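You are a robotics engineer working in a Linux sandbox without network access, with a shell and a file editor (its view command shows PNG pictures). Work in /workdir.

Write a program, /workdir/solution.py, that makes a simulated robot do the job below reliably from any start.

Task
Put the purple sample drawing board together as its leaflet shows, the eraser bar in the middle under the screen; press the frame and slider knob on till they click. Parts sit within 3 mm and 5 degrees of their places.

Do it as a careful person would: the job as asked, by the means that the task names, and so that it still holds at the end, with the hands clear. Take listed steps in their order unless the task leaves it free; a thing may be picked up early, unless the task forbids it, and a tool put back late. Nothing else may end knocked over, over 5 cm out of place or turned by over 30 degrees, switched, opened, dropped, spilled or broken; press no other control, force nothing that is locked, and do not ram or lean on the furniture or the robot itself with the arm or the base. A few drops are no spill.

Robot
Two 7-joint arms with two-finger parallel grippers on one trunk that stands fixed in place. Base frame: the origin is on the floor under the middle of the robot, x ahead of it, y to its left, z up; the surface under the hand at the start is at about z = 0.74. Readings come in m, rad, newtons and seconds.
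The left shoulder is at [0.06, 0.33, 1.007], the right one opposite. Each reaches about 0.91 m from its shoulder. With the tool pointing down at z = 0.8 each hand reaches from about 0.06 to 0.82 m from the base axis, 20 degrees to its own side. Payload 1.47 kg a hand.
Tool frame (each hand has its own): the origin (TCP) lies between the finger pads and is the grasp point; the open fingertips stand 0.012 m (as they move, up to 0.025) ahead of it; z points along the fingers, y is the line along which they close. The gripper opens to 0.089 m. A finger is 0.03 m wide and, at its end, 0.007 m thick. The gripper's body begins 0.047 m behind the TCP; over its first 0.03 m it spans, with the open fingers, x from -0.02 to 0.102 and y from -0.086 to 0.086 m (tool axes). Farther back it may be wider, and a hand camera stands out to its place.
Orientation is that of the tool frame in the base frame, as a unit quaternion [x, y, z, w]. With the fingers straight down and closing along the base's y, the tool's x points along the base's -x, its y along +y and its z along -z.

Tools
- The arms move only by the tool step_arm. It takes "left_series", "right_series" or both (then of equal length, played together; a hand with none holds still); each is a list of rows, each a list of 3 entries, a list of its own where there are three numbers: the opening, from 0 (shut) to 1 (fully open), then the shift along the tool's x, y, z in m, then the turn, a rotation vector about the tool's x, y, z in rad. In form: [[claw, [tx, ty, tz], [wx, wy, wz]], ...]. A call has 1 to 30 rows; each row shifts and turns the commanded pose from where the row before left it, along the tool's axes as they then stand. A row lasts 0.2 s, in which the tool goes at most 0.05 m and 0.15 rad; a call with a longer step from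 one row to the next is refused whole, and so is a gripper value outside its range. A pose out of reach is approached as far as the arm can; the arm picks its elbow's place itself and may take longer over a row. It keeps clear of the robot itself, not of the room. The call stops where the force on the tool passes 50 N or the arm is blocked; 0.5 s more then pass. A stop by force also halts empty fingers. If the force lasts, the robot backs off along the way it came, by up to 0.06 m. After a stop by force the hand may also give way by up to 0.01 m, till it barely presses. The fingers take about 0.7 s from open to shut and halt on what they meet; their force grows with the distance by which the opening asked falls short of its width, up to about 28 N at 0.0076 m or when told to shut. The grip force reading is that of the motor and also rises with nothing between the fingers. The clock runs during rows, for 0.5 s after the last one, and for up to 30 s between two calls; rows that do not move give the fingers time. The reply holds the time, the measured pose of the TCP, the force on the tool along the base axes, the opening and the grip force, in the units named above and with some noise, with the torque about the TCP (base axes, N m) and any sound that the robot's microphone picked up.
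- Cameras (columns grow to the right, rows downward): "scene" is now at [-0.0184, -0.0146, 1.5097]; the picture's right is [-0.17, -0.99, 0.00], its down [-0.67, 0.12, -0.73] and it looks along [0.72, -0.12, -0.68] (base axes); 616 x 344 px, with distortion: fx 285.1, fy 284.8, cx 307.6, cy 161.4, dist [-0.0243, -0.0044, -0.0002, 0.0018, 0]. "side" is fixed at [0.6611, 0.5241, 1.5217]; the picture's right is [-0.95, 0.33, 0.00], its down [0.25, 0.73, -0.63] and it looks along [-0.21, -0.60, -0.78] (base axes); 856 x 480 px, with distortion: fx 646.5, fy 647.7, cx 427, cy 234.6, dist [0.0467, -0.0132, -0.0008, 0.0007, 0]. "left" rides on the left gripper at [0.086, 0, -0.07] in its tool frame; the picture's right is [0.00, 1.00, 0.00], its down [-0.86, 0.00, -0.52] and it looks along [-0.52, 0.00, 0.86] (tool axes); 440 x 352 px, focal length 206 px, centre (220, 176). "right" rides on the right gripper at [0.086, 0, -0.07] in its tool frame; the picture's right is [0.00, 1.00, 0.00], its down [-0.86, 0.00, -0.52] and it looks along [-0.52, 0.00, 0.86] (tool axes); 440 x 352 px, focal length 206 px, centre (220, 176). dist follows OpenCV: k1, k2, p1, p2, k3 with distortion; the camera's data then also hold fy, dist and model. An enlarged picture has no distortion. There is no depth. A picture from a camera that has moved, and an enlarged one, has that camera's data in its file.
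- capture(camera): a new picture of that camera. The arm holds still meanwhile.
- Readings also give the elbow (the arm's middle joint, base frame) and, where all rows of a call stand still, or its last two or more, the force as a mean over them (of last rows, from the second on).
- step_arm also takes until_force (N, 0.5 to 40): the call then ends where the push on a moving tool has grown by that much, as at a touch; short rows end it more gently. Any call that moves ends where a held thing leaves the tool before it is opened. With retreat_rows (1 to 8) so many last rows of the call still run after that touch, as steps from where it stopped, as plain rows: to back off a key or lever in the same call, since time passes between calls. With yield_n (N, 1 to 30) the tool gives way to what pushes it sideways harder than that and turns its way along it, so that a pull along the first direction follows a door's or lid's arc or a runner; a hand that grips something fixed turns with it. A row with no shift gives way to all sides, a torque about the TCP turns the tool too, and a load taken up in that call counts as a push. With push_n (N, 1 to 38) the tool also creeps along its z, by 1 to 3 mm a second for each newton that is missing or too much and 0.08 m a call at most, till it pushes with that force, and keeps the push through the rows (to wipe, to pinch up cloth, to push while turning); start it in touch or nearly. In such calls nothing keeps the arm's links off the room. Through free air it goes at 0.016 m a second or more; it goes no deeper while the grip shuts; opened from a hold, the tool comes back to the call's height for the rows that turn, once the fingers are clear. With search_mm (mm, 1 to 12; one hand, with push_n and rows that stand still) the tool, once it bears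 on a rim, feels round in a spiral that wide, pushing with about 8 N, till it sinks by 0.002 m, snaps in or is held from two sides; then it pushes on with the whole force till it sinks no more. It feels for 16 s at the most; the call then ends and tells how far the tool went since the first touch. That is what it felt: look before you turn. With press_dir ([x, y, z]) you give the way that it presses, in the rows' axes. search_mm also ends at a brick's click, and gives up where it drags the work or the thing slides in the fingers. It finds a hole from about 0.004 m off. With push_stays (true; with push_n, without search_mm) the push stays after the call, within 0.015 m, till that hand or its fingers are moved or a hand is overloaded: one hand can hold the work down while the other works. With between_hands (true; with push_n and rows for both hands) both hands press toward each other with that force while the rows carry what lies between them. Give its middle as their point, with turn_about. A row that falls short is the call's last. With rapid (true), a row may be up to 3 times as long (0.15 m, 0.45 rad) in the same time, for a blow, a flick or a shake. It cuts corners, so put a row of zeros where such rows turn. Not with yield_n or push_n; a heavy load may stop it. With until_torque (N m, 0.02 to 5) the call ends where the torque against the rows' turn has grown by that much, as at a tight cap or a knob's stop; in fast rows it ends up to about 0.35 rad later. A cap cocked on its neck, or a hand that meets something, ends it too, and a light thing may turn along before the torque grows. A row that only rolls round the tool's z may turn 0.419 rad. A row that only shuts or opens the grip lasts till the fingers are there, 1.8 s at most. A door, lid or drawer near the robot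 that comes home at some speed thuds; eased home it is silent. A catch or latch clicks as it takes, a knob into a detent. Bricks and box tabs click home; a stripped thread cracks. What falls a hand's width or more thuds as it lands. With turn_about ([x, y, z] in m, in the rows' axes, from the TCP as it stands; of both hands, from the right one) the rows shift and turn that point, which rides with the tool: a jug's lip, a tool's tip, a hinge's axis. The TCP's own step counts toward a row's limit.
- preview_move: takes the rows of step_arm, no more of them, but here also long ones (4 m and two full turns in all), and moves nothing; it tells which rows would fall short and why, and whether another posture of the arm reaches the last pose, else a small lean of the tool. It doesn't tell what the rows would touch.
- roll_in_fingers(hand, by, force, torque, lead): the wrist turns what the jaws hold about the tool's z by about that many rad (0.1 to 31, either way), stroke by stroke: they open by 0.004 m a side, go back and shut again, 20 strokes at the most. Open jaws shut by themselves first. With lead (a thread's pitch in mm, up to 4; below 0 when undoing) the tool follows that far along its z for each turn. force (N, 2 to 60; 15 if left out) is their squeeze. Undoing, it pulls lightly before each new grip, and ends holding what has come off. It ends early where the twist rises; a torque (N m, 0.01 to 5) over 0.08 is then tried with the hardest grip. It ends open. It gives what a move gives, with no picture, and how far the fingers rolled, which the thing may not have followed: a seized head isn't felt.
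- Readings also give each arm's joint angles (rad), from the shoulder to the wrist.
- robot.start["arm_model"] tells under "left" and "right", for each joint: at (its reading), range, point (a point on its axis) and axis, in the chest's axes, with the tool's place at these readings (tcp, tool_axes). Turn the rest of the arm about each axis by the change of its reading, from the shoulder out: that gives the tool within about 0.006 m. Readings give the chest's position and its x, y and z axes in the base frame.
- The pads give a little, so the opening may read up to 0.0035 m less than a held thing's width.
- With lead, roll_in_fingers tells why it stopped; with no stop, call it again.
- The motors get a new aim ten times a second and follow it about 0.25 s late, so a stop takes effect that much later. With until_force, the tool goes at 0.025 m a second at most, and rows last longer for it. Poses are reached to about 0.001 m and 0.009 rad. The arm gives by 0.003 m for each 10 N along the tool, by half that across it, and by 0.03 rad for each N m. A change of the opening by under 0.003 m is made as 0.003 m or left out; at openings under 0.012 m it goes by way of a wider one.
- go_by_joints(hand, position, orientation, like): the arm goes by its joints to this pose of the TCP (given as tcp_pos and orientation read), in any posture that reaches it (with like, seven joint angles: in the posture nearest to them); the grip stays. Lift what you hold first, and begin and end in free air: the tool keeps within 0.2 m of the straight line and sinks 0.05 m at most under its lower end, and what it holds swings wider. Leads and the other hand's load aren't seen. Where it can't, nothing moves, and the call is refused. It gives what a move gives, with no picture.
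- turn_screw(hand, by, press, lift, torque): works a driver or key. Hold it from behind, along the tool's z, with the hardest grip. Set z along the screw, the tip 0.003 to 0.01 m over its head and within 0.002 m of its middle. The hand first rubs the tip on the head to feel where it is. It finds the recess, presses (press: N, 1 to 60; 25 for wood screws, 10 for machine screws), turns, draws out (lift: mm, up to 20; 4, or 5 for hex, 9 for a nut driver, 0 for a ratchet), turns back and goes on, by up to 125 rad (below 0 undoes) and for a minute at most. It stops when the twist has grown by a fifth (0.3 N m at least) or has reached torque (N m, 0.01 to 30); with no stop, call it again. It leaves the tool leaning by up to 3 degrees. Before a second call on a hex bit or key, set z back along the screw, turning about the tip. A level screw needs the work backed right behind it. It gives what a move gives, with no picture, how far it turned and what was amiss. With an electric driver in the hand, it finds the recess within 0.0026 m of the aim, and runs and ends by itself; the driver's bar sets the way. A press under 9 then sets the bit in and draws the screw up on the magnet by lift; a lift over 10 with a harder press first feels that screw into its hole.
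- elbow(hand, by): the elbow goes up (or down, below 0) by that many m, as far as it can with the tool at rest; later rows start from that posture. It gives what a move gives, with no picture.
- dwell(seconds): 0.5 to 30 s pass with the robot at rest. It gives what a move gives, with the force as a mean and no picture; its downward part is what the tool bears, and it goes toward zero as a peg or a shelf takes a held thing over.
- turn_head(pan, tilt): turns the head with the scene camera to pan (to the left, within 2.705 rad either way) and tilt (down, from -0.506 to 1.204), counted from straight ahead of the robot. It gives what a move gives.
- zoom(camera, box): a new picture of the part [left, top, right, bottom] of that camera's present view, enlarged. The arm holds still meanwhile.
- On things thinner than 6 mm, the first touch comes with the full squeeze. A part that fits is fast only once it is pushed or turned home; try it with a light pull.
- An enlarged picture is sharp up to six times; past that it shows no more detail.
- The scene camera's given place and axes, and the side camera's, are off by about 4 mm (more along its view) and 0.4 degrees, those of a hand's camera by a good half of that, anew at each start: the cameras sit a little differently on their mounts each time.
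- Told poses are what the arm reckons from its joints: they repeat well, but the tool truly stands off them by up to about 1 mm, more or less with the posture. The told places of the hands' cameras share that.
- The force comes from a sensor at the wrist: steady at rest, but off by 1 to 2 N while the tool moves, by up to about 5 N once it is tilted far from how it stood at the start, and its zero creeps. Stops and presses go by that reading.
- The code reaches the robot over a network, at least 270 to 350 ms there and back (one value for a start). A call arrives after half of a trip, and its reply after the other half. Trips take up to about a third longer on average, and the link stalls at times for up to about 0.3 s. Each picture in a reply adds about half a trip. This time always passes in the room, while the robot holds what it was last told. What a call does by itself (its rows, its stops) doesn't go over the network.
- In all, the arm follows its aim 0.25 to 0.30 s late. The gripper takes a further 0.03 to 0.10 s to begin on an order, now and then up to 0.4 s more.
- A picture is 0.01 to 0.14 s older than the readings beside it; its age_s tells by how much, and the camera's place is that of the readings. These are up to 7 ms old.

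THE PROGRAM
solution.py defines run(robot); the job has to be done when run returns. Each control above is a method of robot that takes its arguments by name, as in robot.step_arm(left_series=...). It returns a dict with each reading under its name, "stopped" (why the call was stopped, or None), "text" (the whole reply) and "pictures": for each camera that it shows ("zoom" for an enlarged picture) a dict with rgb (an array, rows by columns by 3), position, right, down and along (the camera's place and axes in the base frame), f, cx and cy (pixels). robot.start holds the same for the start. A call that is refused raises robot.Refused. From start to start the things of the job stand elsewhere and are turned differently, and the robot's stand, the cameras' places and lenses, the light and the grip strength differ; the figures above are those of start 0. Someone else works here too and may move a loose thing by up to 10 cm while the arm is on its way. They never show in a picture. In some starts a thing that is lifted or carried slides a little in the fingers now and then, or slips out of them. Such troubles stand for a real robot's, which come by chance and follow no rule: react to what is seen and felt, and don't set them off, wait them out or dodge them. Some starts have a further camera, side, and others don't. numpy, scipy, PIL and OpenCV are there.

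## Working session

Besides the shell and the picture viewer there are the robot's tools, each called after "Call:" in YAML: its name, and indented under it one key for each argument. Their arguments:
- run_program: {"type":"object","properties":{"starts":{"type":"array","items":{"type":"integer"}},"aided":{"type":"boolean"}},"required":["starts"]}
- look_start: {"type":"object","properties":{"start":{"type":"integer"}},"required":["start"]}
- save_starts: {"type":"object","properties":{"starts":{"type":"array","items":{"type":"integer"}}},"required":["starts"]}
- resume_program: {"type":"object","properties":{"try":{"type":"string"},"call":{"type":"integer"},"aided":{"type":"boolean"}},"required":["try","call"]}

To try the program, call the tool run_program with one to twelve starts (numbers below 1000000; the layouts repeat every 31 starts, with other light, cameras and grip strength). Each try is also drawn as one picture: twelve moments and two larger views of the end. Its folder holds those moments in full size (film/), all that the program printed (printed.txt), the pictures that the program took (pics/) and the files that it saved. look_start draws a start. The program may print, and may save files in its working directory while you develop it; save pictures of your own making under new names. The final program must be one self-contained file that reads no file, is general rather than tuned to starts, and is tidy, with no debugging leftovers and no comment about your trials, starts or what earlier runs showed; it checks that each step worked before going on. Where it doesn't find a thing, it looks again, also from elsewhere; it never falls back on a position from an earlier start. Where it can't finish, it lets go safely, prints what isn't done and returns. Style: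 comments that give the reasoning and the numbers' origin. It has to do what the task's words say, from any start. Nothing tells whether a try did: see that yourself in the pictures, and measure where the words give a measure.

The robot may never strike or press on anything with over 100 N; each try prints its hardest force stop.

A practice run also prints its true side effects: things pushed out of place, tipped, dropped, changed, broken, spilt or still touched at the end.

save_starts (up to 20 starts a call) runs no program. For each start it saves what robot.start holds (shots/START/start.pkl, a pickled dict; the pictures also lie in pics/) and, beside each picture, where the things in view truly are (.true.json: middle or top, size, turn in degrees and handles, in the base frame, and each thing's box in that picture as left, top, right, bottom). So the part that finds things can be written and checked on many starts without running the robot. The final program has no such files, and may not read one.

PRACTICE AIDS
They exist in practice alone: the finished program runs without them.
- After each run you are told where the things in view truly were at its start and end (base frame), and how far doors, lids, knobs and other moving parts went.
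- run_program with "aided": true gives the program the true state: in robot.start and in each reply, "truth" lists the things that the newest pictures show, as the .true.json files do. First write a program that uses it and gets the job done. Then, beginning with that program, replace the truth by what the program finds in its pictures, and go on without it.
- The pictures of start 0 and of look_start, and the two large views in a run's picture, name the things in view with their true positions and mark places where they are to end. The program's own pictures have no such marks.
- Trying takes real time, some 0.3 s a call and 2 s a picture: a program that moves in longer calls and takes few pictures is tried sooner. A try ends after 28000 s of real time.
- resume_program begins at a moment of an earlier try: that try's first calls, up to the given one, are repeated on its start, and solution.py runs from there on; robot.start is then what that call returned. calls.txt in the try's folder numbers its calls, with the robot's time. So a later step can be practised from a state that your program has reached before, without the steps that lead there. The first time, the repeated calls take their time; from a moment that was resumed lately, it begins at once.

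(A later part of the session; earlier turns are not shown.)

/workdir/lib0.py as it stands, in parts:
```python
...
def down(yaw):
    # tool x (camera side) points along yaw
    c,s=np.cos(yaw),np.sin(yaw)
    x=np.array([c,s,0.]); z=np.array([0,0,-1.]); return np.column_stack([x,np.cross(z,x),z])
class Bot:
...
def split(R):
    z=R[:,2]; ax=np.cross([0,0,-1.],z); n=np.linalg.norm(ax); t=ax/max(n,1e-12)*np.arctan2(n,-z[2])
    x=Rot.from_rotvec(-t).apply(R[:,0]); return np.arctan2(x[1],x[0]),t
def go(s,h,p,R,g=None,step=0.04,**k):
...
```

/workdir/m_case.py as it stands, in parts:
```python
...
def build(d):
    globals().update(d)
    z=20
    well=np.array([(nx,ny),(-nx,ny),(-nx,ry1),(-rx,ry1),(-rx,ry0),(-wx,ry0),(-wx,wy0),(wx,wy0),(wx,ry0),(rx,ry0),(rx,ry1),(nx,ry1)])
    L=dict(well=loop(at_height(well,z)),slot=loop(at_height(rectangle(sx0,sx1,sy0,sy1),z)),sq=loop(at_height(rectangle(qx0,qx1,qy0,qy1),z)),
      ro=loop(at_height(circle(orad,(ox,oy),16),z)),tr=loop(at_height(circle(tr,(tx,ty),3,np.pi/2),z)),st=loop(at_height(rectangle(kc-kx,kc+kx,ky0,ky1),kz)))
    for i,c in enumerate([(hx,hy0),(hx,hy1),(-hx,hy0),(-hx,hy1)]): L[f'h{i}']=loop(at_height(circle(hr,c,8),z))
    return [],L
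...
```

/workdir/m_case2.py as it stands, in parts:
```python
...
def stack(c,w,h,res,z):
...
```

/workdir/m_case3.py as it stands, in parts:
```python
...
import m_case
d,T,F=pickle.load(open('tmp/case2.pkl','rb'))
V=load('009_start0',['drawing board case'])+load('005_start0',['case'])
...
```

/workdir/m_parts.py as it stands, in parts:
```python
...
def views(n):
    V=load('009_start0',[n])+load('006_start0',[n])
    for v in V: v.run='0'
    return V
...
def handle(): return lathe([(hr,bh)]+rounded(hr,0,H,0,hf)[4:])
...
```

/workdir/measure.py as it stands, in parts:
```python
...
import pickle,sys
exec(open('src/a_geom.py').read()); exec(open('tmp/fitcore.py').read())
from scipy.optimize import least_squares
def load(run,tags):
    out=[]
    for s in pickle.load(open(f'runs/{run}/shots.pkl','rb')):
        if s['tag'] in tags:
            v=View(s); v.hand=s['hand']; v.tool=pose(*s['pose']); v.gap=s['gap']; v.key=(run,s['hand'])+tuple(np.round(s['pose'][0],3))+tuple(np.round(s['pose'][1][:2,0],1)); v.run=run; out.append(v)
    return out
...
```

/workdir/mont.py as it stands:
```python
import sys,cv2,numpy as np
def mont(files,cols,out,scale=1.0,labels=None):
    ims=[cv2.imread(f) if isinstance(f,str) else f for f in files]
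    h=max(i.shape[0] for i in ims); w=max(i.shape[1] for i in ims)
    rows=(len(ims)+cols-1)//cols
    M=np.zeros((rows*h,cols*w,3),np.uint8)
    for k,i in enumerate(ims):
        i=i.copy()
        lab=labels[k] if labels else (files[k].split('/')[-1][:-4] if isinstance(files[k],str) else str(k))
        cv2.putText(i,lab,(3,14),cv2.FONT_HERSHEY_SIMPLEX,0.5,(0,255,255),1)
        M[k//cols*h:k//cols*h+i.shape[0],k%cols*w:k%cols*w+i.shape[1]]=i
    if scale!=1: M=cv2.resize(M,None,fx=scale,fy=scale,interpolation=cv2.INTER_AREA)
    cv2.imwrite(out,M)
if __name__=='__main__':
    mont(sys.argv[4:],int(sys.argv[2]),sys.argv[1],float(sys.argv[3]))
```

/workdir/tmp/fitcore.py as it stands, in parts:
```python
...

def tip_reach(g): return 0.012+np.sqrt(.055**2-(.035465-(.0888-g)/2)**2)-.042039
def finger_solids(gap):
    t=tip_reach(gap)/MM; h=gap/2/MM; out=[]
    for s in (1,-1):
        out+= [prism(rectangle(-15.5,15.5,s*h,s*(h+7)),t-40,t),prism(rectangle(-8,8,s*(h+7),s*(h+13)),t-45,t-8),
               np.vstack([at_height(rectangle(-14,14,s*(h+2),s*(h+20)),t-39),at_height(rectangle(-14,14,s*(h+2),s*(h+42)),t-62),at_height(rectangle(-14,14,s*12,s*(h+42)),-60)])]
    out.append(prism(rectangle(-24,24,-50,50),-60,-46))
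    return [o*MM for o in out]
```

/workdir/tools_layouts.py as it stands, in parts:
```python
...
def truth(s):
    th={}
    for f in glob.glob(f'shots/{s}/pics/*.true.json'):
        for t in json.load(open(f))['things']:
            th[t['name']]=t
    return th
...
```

```bash
cd /workdir && cat > src/a_geom.py <<'E'
"""Puts the sample drawing board together in the order of its leaflet.

The head camera finds the things by colour and shape. A hand camera then measures each part by
fitting a model's edges to its pictures: on the table, in the fingers over its place, and once
more when it sits. A step that goes wrong is begun again from a new survey of the table.
"""

import cv2
import numpy as np
from scipy.spatial import ConvexHull
from scipy.spatial.transform import Rotation

MM = 1e-3
DEG = np.pi / 180
UP = np.array([0.0, 0.0, 1.0])
TABLE = 0.74  # height of the table top, from the robot's description


class Trouble(Exception):
    """Something was not as expected, so the step has to be begun again."""


# ---------------------------------------------------------------------------------------------
# Poses (4 x 4 matrices)
# ---------------------------------------------------------------------------------------------

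def turn(vector):
    return cv2.Rodrigues(np.asarray(vector, float))[0]


def turn_vector(R):
    return Rotation.from_matrix(R[:3, :3]).as_rotvec()


def pose(position=(0, 0, 0), R=None, yaw=0.0):
    T = np.eye(4)
    T[:3, :3] = turn(UP * yaw) if R is None else R
    T[:3, 3] = position
    return T


def inverse(T):
    return pose(-T[:3, :3].T @ T[:3, 3], T[:3, :3].T)


def carry(T, points):
    return np.asarray(points, float) @ T[:3, :3].T + T[:3, 3]


def shifted(T, shift):
    return pose(T[:3, 3] + shift, T[:3, :3])


def nudged(T, step):
    """T shifted by step[:3] and turned by step[3:] about its own origin, both in the outer axes."""
    return pose(T[:3, 3] + step[:3], turn(step[3:]) @ T[:3, :3])


def offset(T, reference):
    """The step that nudges reference into T."""
    return np.r_[T[:3, 3] - reference[:3, 3], turn_vector(T[:3, :3] @ reference[:3, :3].T)]


def yaw_of(T):
    return np.arctan2(T[..., 1, 0], T[..., 0, 0])


def tilt_of(T):
    return np.arccos(np.clip(T[2, 2], -1, 1))


def wrap(angle):
    return (angle + np.pi) % (2 * np.pi) - np.pi


def length(vectors):
    return np.linalg.norm(vectors, axis=-1)


def spread(across, up, tilt, yaw):
    """How unsure a pose is: one standard deviation in mm and degrees, as a step for nudged."""
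    return np.array([across * MM, across * MM, up * MM, tilt * DEG, tilt * DEG, yaw * DEG])
E
cat > src/b_parts.py <<'E'


# ---------------------------------------------------------------------------------------------
# The things. All figures are in mm and were measured in close-up pictures from several sides.
# ---------------------------------------------------------------------------------------------

def rectangle(x0, x1, y0, y1):
    return np.array([(x0, y0), (x1, y0), (x1, y1), (x0, y1)], float)


def circle(radius, centre=(0, 0), corners=32, phase=0.0):
    a = phase + np.arange(corners) * 2 * np.pi / corners
    return np.column_stack([np.cos(a), np.sin(a)]) * radius + centre


def triangle(inradius, centre=(0, 0)):
    return circle(2 * inradius, centre, 3, np.pi / 2)


def at_height(outline, z):
    return np.column_stack([outline, np.full(len(outline), z)])


def prism(outline, z0, z1):
    return np.vstack([at_height(outline, z0), at_height(outline, z1)])


def lathe(profile, centre=(0, 0)):
    return np.vstack([at_height(circle(r, centre), z) for r, z in profile])


def rounded(radius, z0, z1, fillet):
    """The profile of a cylinder whose upper edge is rounded."""
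    return [(radius, z0)] + [(radius - fillet * (1 - np.cos(a)), z1 - fillet * (1 - np.sin(a)))
                             for a in np.linspace(0, np.pi / 2, 5)]


def loop(outline, z):
    points = at_height(outline, z)
    return np.stack([points, np.roll(points, -1, 0)], 1)


class Part:
    """A thing as a few convex solids, with what cameras and fingers need to know about it.

    patch: the solids that show its colour. outline: the solids whose rim is looked for. marks:
    sharp or printed edges on its top. turns: how many turns about z leave it looking the same.
    """

    def __init__(self, name, colour, solids, patch=None, outline=None, marks=(), turns=1):
        self.name, self.colour, self.turns = name, colour, turns
        self.solids = [s * MM for s in solids]
        self.patch = self.solids if patch is None else [s * MM for s in patch]
        self.outline = self.solids if outline is None else [s * MM for s in outline]
        self.marks = np.concatenate([np.zeros((0, 2, 3)), *marks]) * MM
        self.corners = np.vstack(self.solids)
        self.middle = (self.corners.min(0) + self.corners.max(0)) / 2
        self.radius = length(self.corners - self.middle).max()

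    def twins(self, T):
        return np.array([T @ pose(yaw=2 * np.pi * k / self.turns) for k in range(self.turns)])

    def resting(self, T, height):
        return shifted(T, UP * (height - carry(T, self.corners)[:, 2].min()))


ROUND = 24  # turns of a round thing: every 15 degrees is as good as any angle

# The case: x runs from the stamps' pockets to the stylus slot, y toward the TRY ME sticker.
CASE_TOP = 20
CASE_RIM = np.array([(121.3, 5.8), (116.7, 38.4), (115, 44.6), (112.1, 50.8), (108.4, 56.2),
                     (99.5, 65.1), (95.3, 69.1), (91.4, 71), (87.6, 71.9)])
CASE_RIM = np.vstack([CASE_RIM * signs for signs in ((1, 1), (-1, 1), (1, -1), (-1, -1))])
CASE_BODY = np.vstack([prism(CASE_RIM, 0, 17.9), at_height(CASE_RIM * (0.995, 0.991), 19.4),
                       at_height(CASE_RIM * (0.983, 0.971), CASE_TOP)])
OPENING = np.array([(52.9, -57.9), (52.9, -21.4), (59.4, -21.4), (59.4, 37.4), (14.9, 37.4),
                    (14.9, 52.9)])
OPENING = np.vstack([OPENING, OPENING[::-1] * (-1, 1)])
POCKETS = [triangle(8.9, (-96, 33)), rectangle(-107.4, -84.6, -12.4, 10.4),
           circle(12.4, (-96, -36)), rectangle(89.1, 102.9, -48.9, 46.9)]
PEG_HOLES = [circle(4.75, (x, y), 8, np.pi / 8) for x in (-67, 67) for y in (-30, 46)]
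HOLLOWS = ([(OPENING, 12), (rectangle(-14.9, 14.9, 30, 52.9), 9.2),
            (rectangle(-52.9, 52.9, -57.9, 31.9), 5.2)] + [(p, 13) for p in POCKETS])
CASE = Part("case", "purple", [CASE_BODY],
            marks=[loop(o, CASE_TOP) for o in [OPENING] + POCKETS + PEG_HOLES]
            + [loop(rectangle(-20.1, 20.1, 56.9, 68.1), 20.2)])

STRIPE = rectangle(-3.85, 3.85, -18.85, 34.95)
ERASER = Part("eraser bar", "black",
              [prism(rectangle(-6, 6, -44.5, 44.5), 0, 5.6),
               prism(rectangle(-12.9, 12.9, 39, 44.5), 0, 5.6),
               prism(rectangle(-12.9, 12.9, -44.5, -39), 0, 5.6),
               lathe([(5.3, 5.6), (5.3, 16)], (0, -39)),
               lathe([(3.5, 16), (3.5, 23), (2.5, 24)], (0, -39))],
              patch=[at_height(STRIPE, 5.7)], marks=[loop(STRIPE, 5.7)])

FACE = rectangle(-56.68, 56.68, -26.63, 26.63)
SCREEN = Part("screen", "white", [prism(rectangle(-59, 59, -29, 29), 0, 7)],
              patch=[at_height(FACE, 7.3)], marks=[loop(FACE, 7.3)], turns=2)


def stamp(name, colour, shape, turns):
    """A black printing face, a coloured base and a round handle."""
    coloured = [prism(shape, 1.8, 9), lathe(rounded(6.2, 9, 22, 1.3))]
    return Part(name, colour, [prism(shape, 0, 9), coloured[1]], coloured, coloured, turns=turns)


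STAMPS = [stamp("triangle stamp", "blue", triangle(7.45), 3),
          stamp("square stamp", "yellow", rectangle(-10, 10, -10, 10), 4),
          stamp("round stamp", "red", circle(11), ROUND)]

FRAME_WALL = np.vstack([lathe(rounded(7, 8, 16, 1.8), (x, 40)) for x in (-69, 69)]
                       + [prism(rectangle(-76, 76, 25, 40), 8, 14.2),
                          at_height(rectangle(-74.2, 74.2, 25, 40), 16)])
FRAME_END = np.vstack([prism(rectangle(55, 76, -30, 30), 8, 14.2),
                       at_height(rectangle(55, 74.2, -30, 30), 16)])
FRAME_PLATE = [s * (k, k, 1) for s in (FRAME_WALL, FRAME_END) for k in (1, -1)]
FRAME = Part("frame", "green",
             FRAME_PLATE + [lathe([(3.5, 0), (3.5, 8)], (x, y)) for x in (-67, 67) for y in (-38, 38)],
             FRAME_PLATE, FRAME_PLATE, [loop(rectangle(-55, 55, -25, 25), 16)], turns=2)

KNOB = Part("knob", "orange", [lathe([(9.7, 0)] + rounded(10.5, 0.8, 15, 4))], turns=ROUND)

# The stylus lies along x with its origin on its axis and its tip at -x.
STYLUS = Part("stylus", "pink",
              [lathe([(4.5, 46), (5.5, 45), (5.5, -31.6), (2, -43), (1, -46)])[:, [2, 0, 1]]])

PARTS = [ERASER, SCREEN, *STAMPS, FRAME, KNOB, STYLUS]  # in the leaflet's order
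E
cat > src/c_vision.py <<'E'


# ---------------------------------------------------------------------------------------------
# Pictures
# ---------------------------------------------------------------------------------------------

# Hue (degrees), saturation and brightness, once the picture is divided by the table's grey.
# Each range lies round the colour as measured and ends short of its neighbour's.
COLOURS = {"red": ((-12, 9), (0.4, 1), (0.3, 9)), "orange": ((11, 27), (0.58, 1), (0.45, 9)),
           "yellow": ((37, 60), (0.5, 1), (0.4, 9)), "green": ((66, 115), (0.35, 1), (0.3, 9)),
           "blue": ((205, 238), (0.33, 1), (0.3, 9)), "purple": ((250, 288), (0.27, 1), (0.1, 9)),
           "pink": ((315, 345), (0.42, 1), (0.3, 9)), "wood": ((17, 42), (0.17, 0.58), (0.3, 9)),
           "black": ((0, 360), (0, 0.45), (0, 0.52)), "white": ((0, 360), (0, 0.2), (1.2, 9))}


def disc(radius):
    return cv2.getStructuringElement(cv2.MORPH_ELLIPSE, (2 * int(radius) + 1,) * 2)


def grown(image, radius):
    return cv2.dilate(image.view(np.uint8) if image.dtype == bool else image, disc(radius))


class View:
    """An undistorted picture, divided by the table's grey, and the camera's pose."""

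    def __init__(self, rgb, camera, f, centre):
        self.rgb, self.camera, self.f, self.centre = rgb, camera, f, centre
        self.size = np.array(rgb.shape[1::-1])
        self.hsv = cv2.cvtColor(rgb, cv2.COLOR_RGB2HSV)
        self.fingers = []  # the gripper's solids, where they may hide something

    @staticmethod
    def of(picture, grey=1.0, mount=np.eye(4)):
        axes = np.column_stack([picture[k] for k in ("right", "down", "along")])
        camera = pose(picture["position"], Rotation.from_matrix(axes).as_matrix()) @ mount
        rgb = cv2.GaussianBlur((picture["rgb"] / grey).astype(np.float32), (0, 0), 0.7)
        return View(rgb, camera, picture["f"], np.array([picture["cx"], picture["cy"]]) - 0.5)

    def project(self, points, camera=None):
        p = carry(inverse(self.camera if camera is None else camera), points)
        return self.centre + self.f * p[..., :2] / np.maximum(p[..., 2:], MM)

    def ray(self, uv):
        return self.camera[:3, :3] @ np.r_[(uv - self.centre) / self.f, 1]

    def on_level(self, uv, z):
        ray = self.ray(uv)
        return self.camera[:3, 3] + ray * (z - self.camera[2, 3]) / ray[2]

    def pixels(self, size, point):
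        """How many pixels something of this size spans at that point."""
        return self.f * size / length(point - self.camera[:3, 3])

    def shows(self, uv, margin=0):
        return ((uv >= margin) & (uv <= self.size - 1 - margin)).all(-1)

    def mask(self, colour):
        (h0, h1), (s0, s1), (v0, v1) = COLOURS[colour]
        h, s, v = cv2.split(self.hsv)
        return ((h - h0) % 360 <= h1 - h0) & (s >= s0) & (s <= s1) & (v >= v0) & (v <= v1)

    def cover(self, solids, T=np.eye(4)):
        mask = np.zeros(self.rgb.shape[:2], np.uint8)
        for solid in solids:
            uv = np.clip(self.project(carry(T, solid)), -2e4, 2e4)
            cv2.fillConvexPoly(mask, cv2.convexHull(np.round(uv * 16).astype(np.int32)), 1, shift=4)
        return mask.view(bool)


def sample(image, uv):
    uv = uv.astype(np.float32)
    return cv2.remap(image, uv[..., 0], uv[..., 1], cv2.INTER_LINEAR, borderMode=cv2.BORDER_REPLICATE)
E
cat > tmp/collect.py <<'E'
import pickle
def run(robot):
    exec(open('/dev/null').read()) if False else None
    b=Bot(robot)
    b.go('left',[0.33,0.56,1.0],down(np.radians(-60)))
    b.go('right',[0.33,-0.56,1.0],down(np.radians(60)))
    r=robot.turn_head(pan=0,tilt=0.9)
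    out={'head':r.get('pictures'),'start':robot.start['pictures']}
    c=robot.capture(camera='scene')['pictures']['scene']; out['full']=c
    out['tiles']=[]
    P=np.array([[x,y,0.74] for x in (0.28,0.93) for y in (-0.56,0.52)]); d=P-c['position']; z=d@c['along']
    u=c['cx']+c['f']*(d@c['right'])/z; v=c['cy']+c['f']*(d@c['down'])/z
    print(u.round(),v.round())
    us=np.linspace(u.min(),u.max(),3); vs=np.linspace(v.min(),v.max(),3)
    for i in range(2):
        for j in range(2):
            out['tiles'].append(robot.zoom(camera='scene',box=[us[i]-2,vs[j]-2,us[i+1]+2,vs[j+1]+2])['pictures']['zoom'])
    print([(t['rgb'].shape,t['f'],t['cx'],t['cy']) for t in out['tiles']])
    pickle.dump(out,open('survey.pkl','wb'))
E
sed -i '/dev.null/d' tmp/collect.py; cat lib0.py tmp/collect.py > solution.py
```

```text
(no output)
```

Call:
run_program:
  starts: [12,26]

```text
start 12: the program ran to its end; ended at 16 s after 9 calls; force stops 0; side effects: none; picture: runs/012_start12/film.png
truly, at the start (base frame, m): drawing board case middle [0.578, -0.106, 0.75], turned 39.0 degrees; eraser bar middle [0.642, 0.151, 0.768], turned -5.0 degrees; screen panel middle [0.754, 0.12, 0.76], turned -95.0 degrees; round shape stamp middle [0.742, -0.274, 0.751], turned -170.0 degrees; square shape stamp middle [0.523, 0.055, 0.751], turned 113.0 degrees; triangle shape stamp middle [0.74, -0.324, 0.751], turned -122.0 degrees; drawing stylus middle [0.594, 0.134, 0.761], turned -95.0 degrees; screen frame middle [0.589, -0.317, 0.748], turned 9.0 degrees; slider knob middle [0.811, -0.272, 0.747], turned 136.0 degrees; pink birthday box left front ear middle [0.368, -0.703, 0.741], turned to -0.0 degrees (shut 90.0, open 0.0); ring case middle [0.49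, -0.595, 0.753], turned -80.0 degrees; pink birthday box left side middle [0.461, -0.703, 0.741], turned to -0.0 degrees (shut 90.0, open 0.0); pink birthday box wall top middle [0.339, -0.81, 0.741], turned to -0.0 degrees (shut 90.0, open 0.0); pink birthday box front wall middle [0.368, -0.81, 0.741], turned to -0.0 degrees (shut 90.0, open 0.0); pink birthday box inner wall middle [0.311, -0.81, 0.741], turned to -0.0 degrees (shut 90.0, open 0.0); capital a sign letter middle [0.625, 0.295, 0.765], turned 170.0 degrees
truly, at the end (base frame, m): drawing board case middle [0.578, -0.106, 0.75], turned 39.0 degrees; eraser bar middle [0.642, 0.151, 0.768], turned -5.0 degrees; screen panel middle [0.754, 0.12, 0.76], turned -95.0 degrees; round shape stamp middle [0.742, -0.274, 0.751], turned -170.0 degrees; square shape stamp middle [0.523, 0.055, 0.751], turned 113.0 degrees; triangle shape stamp middle [0.74, -0.324, 0.751], turned -122.0 degrees; drawing stylus middle [0.594, 0.134, 0.761], turned -95.0 degrees; screen frame middle [0.589, -0.317, 0.748], turned 9.0 degrees; slider knob middle [0.811, -0.272, 0.747], turned 136.0 degrees; ring case middle [0.49, -0.595, 0.753], turned -80.0 degrees; pink birthday box left front ear middle [0.368, -0.703, 0.741], turned to -0.0 degrees (shut 90.0, open 0.0); pink birthday box left side middle [0.461, -0.703, 0.741], turned to -0.0 degrees (shut 90.0, open 0.0); capital r sign letter middle [0.6, 0.57, 0.765], turned -30.0 degrees; pink birthday box wall top middle [0.339, -0.81, 0.741], turned to -0.0 degrees (shut 90.0, open 0.0); pink birthday box inner wall middle [0.311, -0.81, 0.741], turned to -0.0 degrees (shut 90.0, open 0.0); pink birthday box front wall middle [0.368, -0.81, 0.741], turned to -0.0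 degrees (shut 90.0, open 0.0)
truly, parts that move: pink birthday box left front ear turns from 90 (shut) to 0 (open) degrees: -0 at the start, -0 to -0 on the way, -0 at the end; pink birthday box left side turns from 90 (shut) to 0 (open) degrees: -0 at the start, -0 to -0 on the way, -0 at the end; pink birthday box wall top turns from 90 (shut) to 0 (open) degrees: -0 at the start, -0 to -0 on the way, -0 at the end; pink birthday box front wall turns from 90 (shut) to 0 (open) degrees: -0 at the start, -0 to -0 on the way, -0 at the end; pink birthday box inner wall turns from 90 (shut) to 0 (open) degrees: -0 at the start, -0 to -0 on the way, -0 at the end
[503. 125. 436. 187.] [243. 243.  98.  98.]
[((346, 616, 3), 861.8, 589.2, 260.5), ((346, 616, 3), 860.5, 589.3, 27.8), ((346, 616, 3), 865.4, -14.1, 260.4), ((346, 616, 3), 864.2, -14.1, 27.7)]

start 26: the program ran to its end; ended at 13 s after 8 calls; force stops 0; side effects: none; picture: runs/012_start26/film.png
truly, at the start (base frame, m): drawing board case middle [0.659, -0.079, 0.75], turned 85.0 degrees; eraser bar middle [0.674, 0.179, 0.769], turned -9.0 degrees; screen panel middle [0.746, 0.147, 0.76], turned -96.0 degrees; round shape stamp middle [0.851, 0.206, 0.751], turned 0.0 degrees; square shape stamp middle [0.568, -0.256, 0.751], turned 60.0 degrees; triangle shape stamp middle [0.517, 0.114, 0.751], turned -161.0 degrees; drawing stylus middle [0.586, 0.163, 0.761], turned -96.0 degrees; screen frame middle [0.624, -0.386, 0.748], turned -99.0 degrees; slider knob middle [0.796, -0.056, 0.747], turned -116.0 degrees; capital a sign letter middle [0.625, 0.295, 0.765], turned 170.0 degrees; parts rest middle [0.677, 0.154, 0.75], turned -96.0 degrees; capital h sign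 letter middle [0.61, 0.38, 0.765], turned -78.0 degrees; capital h sign letter middle [0.71, 0.27, 0.765], turned -82.0 degrees; capital b sign letter middle [0.695, 0.345, 0.765], turned -110.0 degrees; capital t sign letter middle [0.605, 0.47, 0.765], turned -125.0 degrees
truly, at the end (base frame, m): drawing board case middle [0.659, -0.079, 0.75], turned 85.0 degrees; eraser bar middle [0.674, 0.179, 0.769], turned -9.0 degrees; screen panel middle [0.746, 0.147, 0.76], turned -96.0 degrees; round shape stamp middle [0.851, 0.206, 0.751], turned 0.0 degrees; square shape stamp middle [0.568, -0.256, 0.751], turned 60.0 degrees; triangle shape stamp middle [0.517, 0.114, 0.751], turned -161.0 degrees; drawing stylus middle [0.586, 0.163, 0.761], turned -96.0 degrees; screen frame middle [0.624, -0.386, 0.748], turned -99.0 degrees; slider knob middle [0.796, -0.056, 0.747], turned -116.0 degrees; ring case middle [0.49, -0.595, 0.753], turned -80.0 degrees; pink birthday box left front ear middle [0.368, -0.703, 0.741], turned to -0.0 degrees (shut 90.0, open 0.0); pink birthday box left side middle [0.461, -0.703, 0.741], turned to -0.0 degrees (shut 90.0, open 0.0); pink birthday box wall top middle [0.339, -0.81, 0.741], turned to -0.0 degrees (shut 90.0, open 0.0); capital r sign letter middle [0.6, 0.57, 0.765], turned -30.0 degrees; pink birthday box inner wall middle [0.311, -0.81, 0.741], turned to -0.0 degrees (shut 90.0, open 0.0); pink birthday box front wall middle [0.368, -0.81, 0.741], turned to -0.0 degrees (shut 90.0, open 0.0)
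truly, parts that move: pink birthday box left front ear turns from 90 (shut) to 0 (open) degrees: -0 at the start, -0 to -0 on the way, -0 at the end; pink birthday box left side turns from 90 (shut) to 0 (open) degrees: -0 at the start, -0 to -0 on the way, -0 at the end; pink birthday box wall top turns from 90 (shut) to 0 (open) degrees: -0 at the start, -0 to -0 on the way, -0 at the end; pink birthday box inner wall turns from 90 (shut) to 0 (open) degrees: -0 at the start, -0 to -0 on the way, -0 at the end; pink birthday box front wall turns from 90 (shut) to 0 (open) degrees: -0 at the start, -0 to -0 on the way, -0 at the end
[531. 100. 455. 171.] [254. 254.  88.  88.]
[((346, 616, 3), 864.2, 588.2, 263.4), ((346, 616, 3), 863.1, 588.2, 30.8), ((346, 616, 3), 868.7, -16.8, 263.5), ((346, 616, 3), 867.7, -16.7, 30.5)]
```

```bash
cd /workdir && python3 - <<'E'
import pickle,cv2
from mont import mont
ims=[]
for s in (12,26):
    d=pickle.load(open(f'runs/012_start{s}/survey.pkl','rb'))
    print(d['head'] and list(d['head']))
    t=d['tiles']; ims+=[t[i]['rgb'][...,::-1] for i in (0,2,1,3)]
mont(ims,2,'tmp/m.png',labels=['']*8)
E
```

```text
{}
{}
```

View /workdir/tmp/m.png

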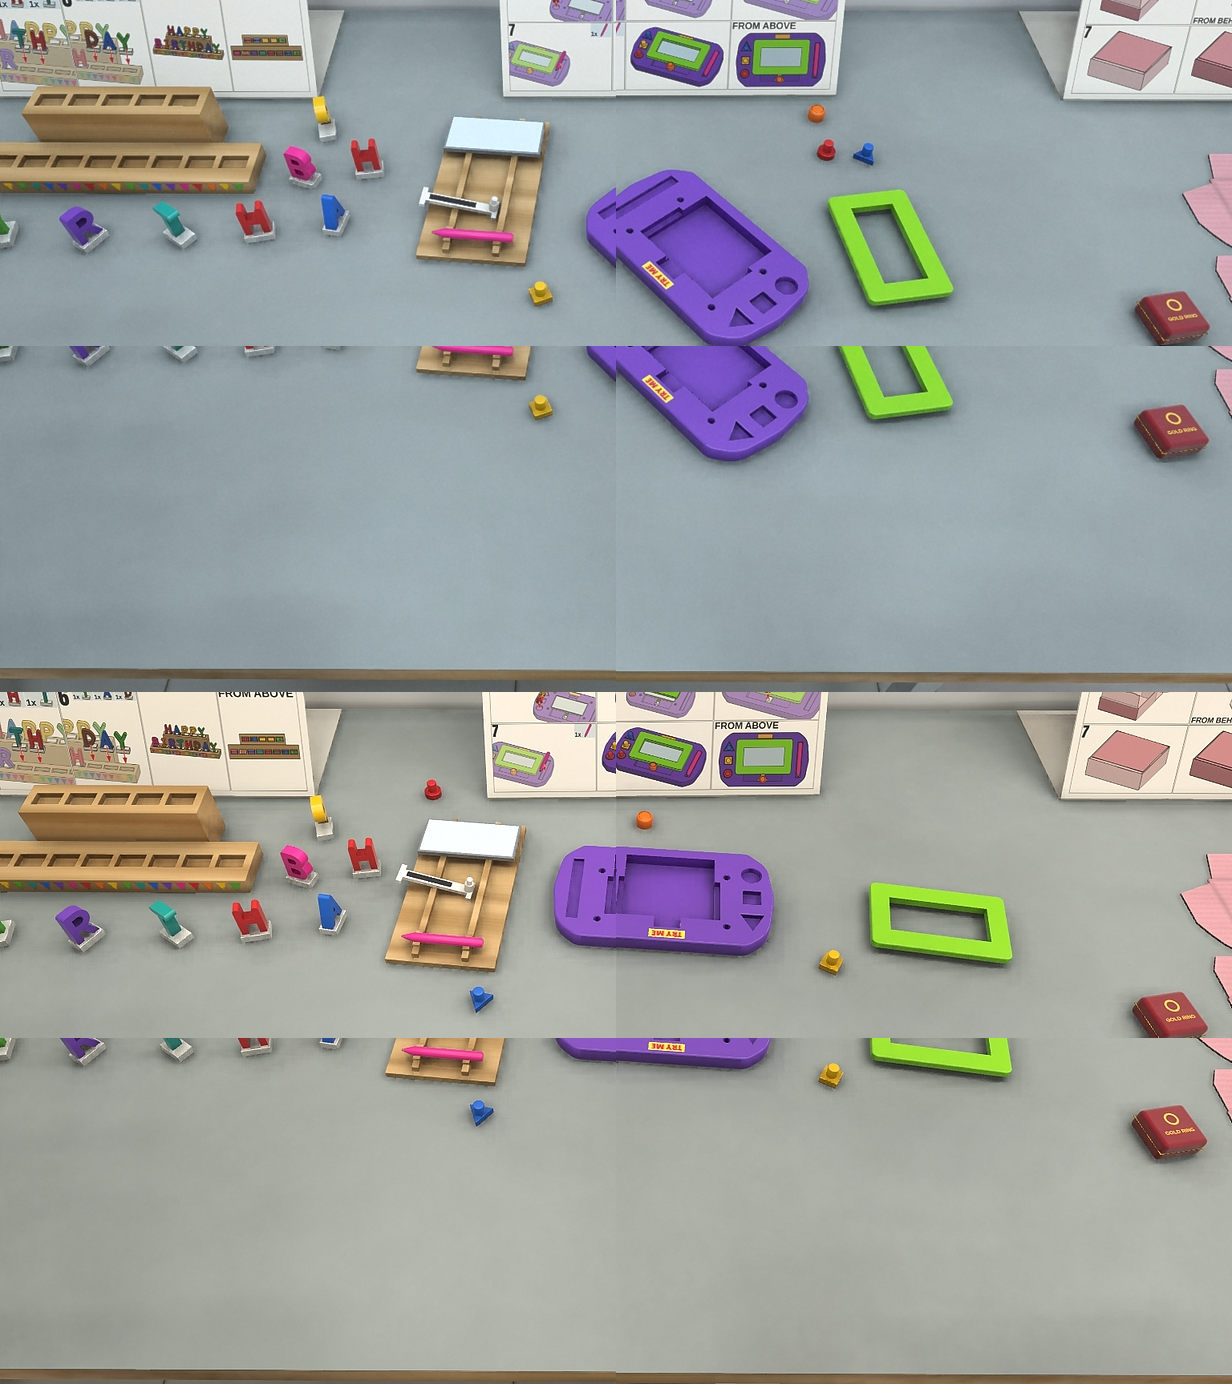

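```bash
cd /workdir
python3 - <<'E'
import re
s=open('src/b_parts.py').read()
s=s.replace('''              patch=[at_height(STRIPE, 5.7)], marks=[loop(STRIPE, 5.7)])''','''              patch=[at_height(STRIPE, 5.7)], outline=ERASER_PEG,
              marks=[loop(STRIPE, 5.7), loop(ERASER_TOP, 5.6)])''')
s=s.replace('''               prism(rectangle(-12.9, 12.9, -44.5, -39), 0, 5.6),
               lathe([(5.3, 5.6), (5.3, 16)], (0, -39)),
               lathe([(3.5, 16), (3.5, 23), (2.5, 24)], (0, -39))],''','''               prism(rectangle(-12.9, 12.9, -44.5, -39), 0, 5.6), *ERASER_PEG],''')
s=s.replace('''ERASER = Part(''','''ERASER_TOP = np.array([(12.9, -44.5), (12.9, -39), (6, -39), (6, 39), (12.9, 39), (12.9, 44.5)])
ERASER_TOP = np.vstack([ERASER_TOP, ERASER_TOP[::-1] * (-1, 1)])
ERASER_PEG = [lathe([(5.3, 5.6), (5.3, 16)], (0, -39)),
              lathe([(3.5, 16), (3.5, 23), (2.5, 24)], (0, -39))]
ERASER = Part(''')
s=s.replace('''              patch=[at_height(FACE, 7.3)], marks=[loop(FACE, 7.3)], turns=2)''','''              patch=[at_height(FACE, 7.3)], outline=[],
              marks=[loop(FACE, 7.3), loop(rectangle(-59, 59, -29, 29), 7)], turns=2)''')
s=s.replace('''        self.patch = self.solids if patch is None else [s * MM for s in patch]
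''','''        self.patch = np.vstack(solids if patch is None else patch) * MM
''')
s=s.replace('''        self.corners = np.vstack(self.solids)
''','''        self.faces = [faces_of(s) for s in self.solids]
        self.corners = np.vstack(self.solids)
''')
s=s.replace('''class Part:''','''def faces_of(solid):
    """Rows (n, d) of a convex solid: inside it n . p + d < 0 for all of them."""
    return np.unique(ConvexHull(solid).equations.round(7), axis=0)


class Part:''')
open('src/b_parts.py','w').write(s)
E
cat > src/d_fit.py <<'E'


# ---------------------------------------------------------------------------------------------
# Finding a part roughly, by the shape of its colour
# ---------------------------------------------------------------------------------------------

def blobs(view, colour):
    """The convex outlines of all spots of one colour. Specks are dropped, thin gaps closed."""
    mask = cv2.morphologyEx(view.mask(colour).view(np.uint8), cv2.MORPH_OPEN, np.ones((2, 2)))
    mask = cv2.morphologyEx(mask, cv2.MORPH_CLOSE, disc(1))
    contours = cv2.findContours(mask, cv2.RETR_LIST, cv2.CHAIN_APPROX_SIMPLE)[0]
    # Outer contours run the other way round than those of holes. They pass through the middles
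    # of the rim's pixels, and the even-sized opening moves the spot by one pixel.
    pixel = rectangle(-1.5, -0.5, -1.5, -0.5)
    return [cv2.convexHull((c + pixel).reshape(-1, 2).astype(np.float32))[:, 0]
            for c in contours if cv2.contourArea(c, oriented=True) < -15]


def centroid(polygon):
    m = cv2.moments(polygon)
    return np.array([m["m10"], m["m01"]]) / m["m00"] if m["m00"] else polygon.mean(0)


def overlap(a, b):
    return cv2.intersectConvexConvex(a, b)[0]


def blob_near(view, part, point):
    """The spot of the part's colour that best agrees with its lying at about this point."""
    reach = view.pixels(part.radius + 12 * MM, point)
    around = circle(reach, view.project(point)).astype(np.float32)
    area = cv2.contourArea(cv2.convexHull(view.project(carry(pose(point), part.patch)).astype(np.float32)))
    spots = [b for b in blobs(view, part.colour) if 0.25 < cv2.contourArea(b) / area < 2.5]
    spots = [b for b in spots if overlap(b, around) > 0.4 * cv2.contourArea(b)]
    return max(spots, key=lambda b: overlap(b, around), default=None)


def attitudes(part, tilts):
    """Turns of the part, 15 degrees apart about its own z, for each tilt in eight directions."""
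    leans = [turn(np.array([np.cos(a), np.sin(a), 0]) * tilt * DEG)
             for tilt in tilts for a in np.arange(8 if tilt % 180 else 1) * np.pi / 4]
    return [lean @ turn(UP * spin * DEG) for lean in leans for spin in range(0, 360 // part.turns, 15)]


def match_shape(part, views, spots, turns, floor):
    """Ranks the turns by how well the part's patch then covers one spot in each view.

    Returns (intersection over union, pose). Where the views leave the height open, the part is
    taken to rest at the height floor.
    """
    middles = [centroid(s) for s in spots]
    areas = [cv2.contourArea(s) for s in spots]
    start = views[0].on_level(middles[0], floor + part.middle[2])
    ranked = []
    for R in turns:
        T = part.resting(pose(start - R @ part.patch.mean(0), R), floor)
        weight, pull, agreement = 0.002 * np.outer(UP, UP), np.zeros(3), []
        for view, spot, middle, area in zip(views, spots, middles, areas):
            shape = cv2.convexHull(view.project(carry(T, part.patch)).astype(np.float32))[:, 0]
            error = middle - centroid(shape)
            common = overlap((shape + error).astype(np.float32), spot)
            agreement.append(common / (area + cv2.contourArea(shape) - common))
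            ray = view.ray(middle)
            across = np.eye(3) - np.outer(ray, ray) / (ray @ ray)
            depth = (start - view.camera[:3, 3]) @ view.camera[:3, 2]
            weight = weight + across
            pull += across @ view.camera[:3, :2] @ error * depth / view.f
        ranked.append((np.mean(agreement), shifted(T, np.linalg.solve(weight, pull))))
    return sorted(ranked, key=lambda r: -r[0])


# ---------------------------------------------------------------------------------------------
# Measuring a part exactly, by its edges
# ---------------------------------------------------------------------------------------------

FAINTEST_EDGE = 0.025  # change of colour per pixel, in table greys: about three times the grain
SWAY = 0.35 * MM  # by this much a hand camera's told place errs from one posture to the next
MOUNT_SPREAD = np.array([2.5 * MM] * 3 + [0.25 * DEG] * 3)  # from the robot's description


def behind(points, eye, T, faces, margin):
    """Which points a convex solid, at pose T and thicker by margin, hides from the eye."""
    local = inverse(T)
    start = carry(local, points) @ faces[:, :3].T + faces[:, 3] - margin
    change = carry(local, eye) @ faces[:, :3].T + faces[:, 3] - margin - start
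    crossing = -start / np.where(np.abs(change) < 1e-12, 1e-12, change)
    enters = np.where(change < 0, crossing, 0).max(1, initial=0)
    leaves = np.where(change >= 0, crossing, 1).min(1, initial=1)
    return enters < leaves


def edge_points(part, T, view, camera, relief):
    """Points along the edges that this camera sees: in space, in the picture, with their normals."""
    pieces = []
    for solid in part.outline:
        uv = view.project(carry(T, solid), camera).astype(np.float32)
        rim = solid[cv2.convexHull(uv, returnPoints=False)[:, 0]]
        pieces.append(np.stack([rim, np.roll(rim, -1, 0)], 1))
    ends = carry(T, np.concatenate(pieces + [part.marks]))
    run = np.diff(view.project(ends, camera), axis=1)[:, 0]
    lengths = np.maximum(length(run), 1e-9)
    total = np.cumsum(lengths)
    along = np.arange(2, total[-1], max(4, total[-1] / 900))
    k = np.searchsorted(total, along)
    points = ends[k, 1] + ((total[k] - along) / lengths[k])[:, None] * (ends[k, 0] - ends[k, 1])
    uv = view.project(points, camera)
    normals = run[k][:, ::-1] * (1, -1) / lengths[k, None]
    on_rim = k < len(ends) - len(part.marks)

    # A rim counts only where no other piece of the outline lies just beyond it.
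    beyond = np.clip(np.round(uv + 2.5 * normals).astype(int), 0, view.size - 1)
    inner = view.cover(part.outline, view.camera @ inverse(camera) @ T)[beyond[:, 1], beyond[:, 0]]
    seen = view.shows(uv, 5) & ~(on_rim & inner)
    if part is CASE:  # its sides draw in toward the foot, so only their upper edge is sure
        seen &= points[:, 2] > TABLE + 17 * MM
    eye = camera[:3, 3]
    for faces in part.faces:
        seen &= on_rim | ~behind(points, eye, T, faces, -0.2 * MM)
    for solid_pose, faces in view.in_front:
        seen &= ~behind(points, eye, solid_pose, faces, 1.5 * MM)
    if relief is not None:
        seen &= ~relief.hides(points, eye)
    return points[seen], uv[seen], normals[seen], on_rim[seen]


def nearest_edges(view, uv, normals, radius, tint, tinted):
    """How far along each normal the likeliest edge lies, and whether there is one.

    Where tinted, an edge at which the mask tint ends is preferred to shading and shadows.
    """
    steps = np.arange(-radius - 3, radius + 3.01, 0.5)
    places = uv[:, None] + steps[:, None] * normals[:, None]
    sideways = (normals[:, ::-1] * (1.5, -1.5))[:, None]
    profile = sum(sample(view.rgb, places + k * sideways) for k in (-1, 0, 1)) / 3
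    slope = length(profile[:, 2:] - profile[:, :-2])
    inside = sample(tint, places)
    ends = inside[:, :-10] * (1 - inside[:, 10:])
    before, here, after = slope[:, 3:-5], slope[:, 4:-4], slope[:, 5:-3]
    strength = here * ((here >= before) & (here > after)) * np.where(tinted[:, None], 0.2 + 0.8 * ends, 1)
    steps = steps[5:-5]
    # The square root keeps a strong neighbour from outdoing a fainter edge at the right place.
    best = np.arange(len(uv)), np.argmax(np.sqrt(strength) * np.exp(-(steps / radius) ** 2), 1)
    a, b, c = before[best], here[best], after[best]
    return steps[best[1]] + 0.25 * (a - c) / np.minimum(a - 2 * b + c, -1e-9), strength[best] > FAINTEST_EDGE


class Fit:
    """Moves a part's model from the pose guess until its edges lie on those in the views.

    unsure: the guess's standard deviations along axes. reach: how far off an edge may begin.
    With calibrate, the camera's seat on the hand is fitted too. The result is the pose T, the
    correction mount, and score: the share of the count visible edge points that found an edge.
    """

    def __init__(self, part, guess, views, unsure, reach, relief=None, axes=np.eye(3), calibrate=False):
        scale = np.r_[unsure, MOUNT_SPREAD * calibrate, np.full(3 * len(views), SWAY * (len(views) > 1))]
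        tints = [view.mask(part.colour).astype(np.float32) for view in views]
        widest = max(view.pixels(reach, guess[:3, 3]) for view in views)
        radii = np.geomspace(max(widest, 2.5), 2.5, 2 + int(np.log(max(widest / 2.5, 1)) / np.log(1.6)))
        state = np.zeros(len(scale))
        self.T, self.mount, self.score, self.count = guess, np.eye(4), 0.0, 0
        for radius in [*radii, 2.5]:
            slopes, errors, self.count = [np.zeros((0, len(scale)))], [np.zeros(0)], 0
            for i, view in enumerate(views):
                sway = slice(12 + 3 * i, 15 + 3 * i)
                camera = shifted(view.camera @ self.mount, (state * scale)[sway])
                points, uv, normals, on_rim = edge_points(part, self.T, view, camera, relief)
                self.count += len(points)
                if not len(points):
                    continue
                tinted = on_rim & (part.colour != "black")
                error, found = nearest_edges(view, uv, normals, radius, tints[i], tinted)
                # How far each point moves along its normal when it moves in space.
                p = carry(inverse(camera), points)
                g = np.column_stack([normals, -(normals * p[:, :2]).sum(1) / p[:, 2]]) * view.f / p[:, 2:]
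                outer = g @ camera[:3, :3].T
                slope = np.zeros((len(points), len(scale)))
                slope[:, :12] = np.hstack([outer @ axes, np.cross(points - self.T[:3, 3], outer) @ axes,
                                           -g, -np.cross(p, g)])
                slope[:, sway] = -outer
                slopes.append(slope[found] * scale)
                errors.append(error[found])
            J, error = np.vstack(slopes), np.concatenate(errors)

            # Least squares in which far edges count ever less. Neighbouring points err alike, so
            # each is trusted to 1.5 px only, and less while the search is still wide.
            step = np.zeros(len(scale))
            for tolerance in np.array([3, 3, 2, 1.5, 1, 1, 1, 1]) * max(radius / 5, 0.6):
                weight = 1 / ((1 + ((error - J @ step) / tolerance) ** 2) * max(1.5, 0.4 * radius)) ** 2
                step = np.linalg.solve(J.T @ (J * weight[:, None]) + np.eye(len(scale)),
                                       J.T @ (weight * error) - state)
            state += step
            change = state * scale
            self.T = nudged(guess, np.r_[axes @ change[:3], axes @ change[3:6]])
            self.mount = nudged(np.eye(4), change[6:12])
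            self.score = np.sum(np.abs(error - J @ step) < 1.1) / max(self.count, 1)
E
sed -i 's/        self.fingers = \[\].*/        self.in_front = []  # (pose, faces) of solids that may hide something, such as fingers/' src/c_vision.py
cat > t_fit.py <<'E'
import pickle,time,sys
for f in ('a_geom','b_parts','c_vision','d_fit'): exec(open(f'src/{f}.py').read())
from mont import mont
np.set_printoptions(suppress=True,precision=2,linewidth=150)
d,TT,F=pickle.load(open('tmp/case2.pkl','rb'))
S=pickle.load(open('runs/009_start0/shots.pkl','rb'))
exec(open('tmp/fitcore.py').read().split('def tip_reach')[1].join(['def tip_reach','']))
def grey(h):
    s=[s for s in S if s['hand']==h and 'stamp' in s['tag']][0]['rgb'].reshape(-1,3); return np.median(s,0)
def V(s,cal=True):
    v=View.of(s,grey(s['hand']),F['0',s['hand']] if cal else np.eye(4)); v.in_front=[(pose(*s['pose']),faces_of(x)) for x in finger_solids(s['gap'])]; return v
def overlay(part,T,v,up=1):
    im=cv2.resize(np.clip(v.rgb*150,0,255).astype(np.uint8)[...,::-1],None,fx=up,fy=up,interpolation=cv2.INTER_CUBIC)
    P,uv,N,r=edge_points(part,T,v,v.camera,None)
    e,f=nearest_edges(v,uv,N,2.5,v.mask(part.colour).astype(np.float32),r&(part.colour!='black'))
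    for p,ok in zip(uv,f&(abs(e)<1.1)): cv2.circle(im,tuple(np.round(((p+.5)*up-.5)*16).astype(int)),12,(0,255,0) if ok else (0,0,255),-1,shift=4)
    return im
if __name__=='__main__':
  ims=[]
  names={'drawing board case':CASE,'eraser bar':ERASER,'screen panel':SCREEN,'triangle shape stamp':STAMPS[0],'square shape stamp':STAMPS[1],'round shape stamp':STAMPS[2],'screen frame':FRAME,'slider knob':KNOB,'drawing stylus':STYLUS}
  from tools_layouts import truth
  th=truth(0)
  for n,p in names.items():
    ss=[s for s in S if s['tag']==n][:2]; vs=[V(s) for s in ss]; t=time.time()
    c=np.array(th[n]['centre'])+[.004,-.003,0]
    sp=[blob_near(v,p,c) for v in vs]
    if any(x is None for x in sp): print(n,'no blob'); continue
    R=match_shape(p,vs,sp,attitudes(p,(0,14)),TABLE); t1=time.time()-t
    fs=[Fit(p,T,vs,spread(4,5,10,10),4*MM) for _,T in R[:4]]; f=max(fs,key=lambda f:f.score)
    print(n,'iou',np.array([r[0] for r in R[:4]]),'sc',np.array([f.score for f in fs]),f.count,f.T[:3,3]*1e3,round(yaw_of(f.T)/DEG,1),round(tilt_of(f.T)/DEG,1),'t',round(t1,2),round(time.time()-t-t1,2))
    f1=Fit(p,f.T,vs[:1],spread(1,1,.2,1),1*MM)
    ims.append(overlay(p,f1.T,vs[0]))
  mont(ims,3,'tmp/m.png',labels=['']*9)
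E
python3 t_fit.py
```

```text
Traceback (most recent call last):
  File "/workdir/t_fit.py", line 24, in <module>
    ss=[s for s in S if s['tag']==n][:2]; vs=[V(s) for s in ss]; t=time.time()
                                              ~^^^
  File "/workdir/t_fit.py", line 11, in V
    v=View.of(s,grey(s['hand']),F['0',s['hand']] if cal else np.eye(4)); v.in_front=[(pose(*s['pose']),faces_of(x)) for x in finger_solids(s['gap'])]; return v
                ~~~~^^^^^^^^^^^
  File "/workdir/t_fit.py", line 9, in grey
    s=[s for s in S if s['hand']==h and 'stamp' in s['tag']][0]['rgb'].reshape(-1,3); return np.median(s,0)
                       ~^^^^^^^^
KeyError: 'hand'
```

```bash
cd /workdir && sed -i "s/^S=pickle.load(open('runs\/009_start0\/shots.pkl','rb'))/S=[s for s in pickle.load(open('runs\/009_start0\/shots.pkl','rb')) if 'hand' in s]/" t_fit.py && python3 t_fit.py
```

```text
drawing board case iou [0.54 0.54 0.53 0.53] sc [0. 0. 0. 0.] 0 [638.64 -95.93 944.84] 90.0 0.0 t 0.21 1.02Traceback (most recent call last):
  File "/workdir/t_fit.py", line 32, in <module>
    ims.append(overlay(p,f1.T,vs[0]))
               ~~~~~~~^^^^^^^^^^^^^^
  File "/workdir/t_fit.py", line 15, in overlay
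    e,f=nearest_edges(v,uv,N,2.5,v.mask(part.colour).astype(np.float32),r&(part.colour!='black'))
        ~~~~~~~~~~~~~^^^^^^^^^^^^^^^^^^^^^^^^^^^^^^^^^^^^^^^^^^^^^^^^^^^^^^^^^^^^^^^^^^^^^^^^^^^^
  File "<string>", line 134, in nearest_edges
  File "<string>", line 134, in <genexpr>
  File "<string>", line 73, in sample
cv2.error: OpenCV(4.12.0) /io/opencv/modules/imgproc/src/imgwarp.cpp:1703: error: (-215:Assertion failed) !_map1.empty() in function 'remap'
```

```bash
cd /workdir && python3 - <<'E'
s=open('t_fit.py').read()
s=s.replace("ss=[s for s in S if s['tag']==n][:2];","ss=[s for s in S if s['tag']==n]; ss=[ss[0],ss[2]] if p is CASE else ss[:2];")
open('t_fit.py','w').write(s)
E
python3 t_fit.py
```

```text
drawing board case iou [0.52 0.52 0.51 0.51] sc [0.82 0.29 0.14 0.15] 28 [614.71 -66.66 851.32] 89.5 1.8 t 0.19 0.79Traceback (most recent call last):
  File "/workdir/t_fit.py", line 32, in <module>
    ims.append(overlay(p,f1.T,vs[0]))
               ~~~~~~~^^^^^^^^^^^^^^
  File "/workdir/t_fit.py", line 15, in overlay
    e,f=nearest_edges(v,uv,N,2.5,v.mask(part.colour).astype(np.float32),r&(part.colour!='black'))
        ~~~~~~~~~~~~~^^^^^^^^^^^^^^^^^^^^^^^^^^^^^^^^^^^^^^^^^^^^^^^^^^^^^^^^^^^^^^^^^^^^^^^^^^^^
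  File "<string>", line 134, in nearest_edges
  File "<string>", line 134, in <genexpr>
  File "<string>", line 73, in sample
cv2.error: OpenCV(4.12.0) /io/opencv/modules/imgproc/src/imgwarp.cpp:1703: error: (-215:Assertion failed) !_map1.empty() in function 'remap'
```

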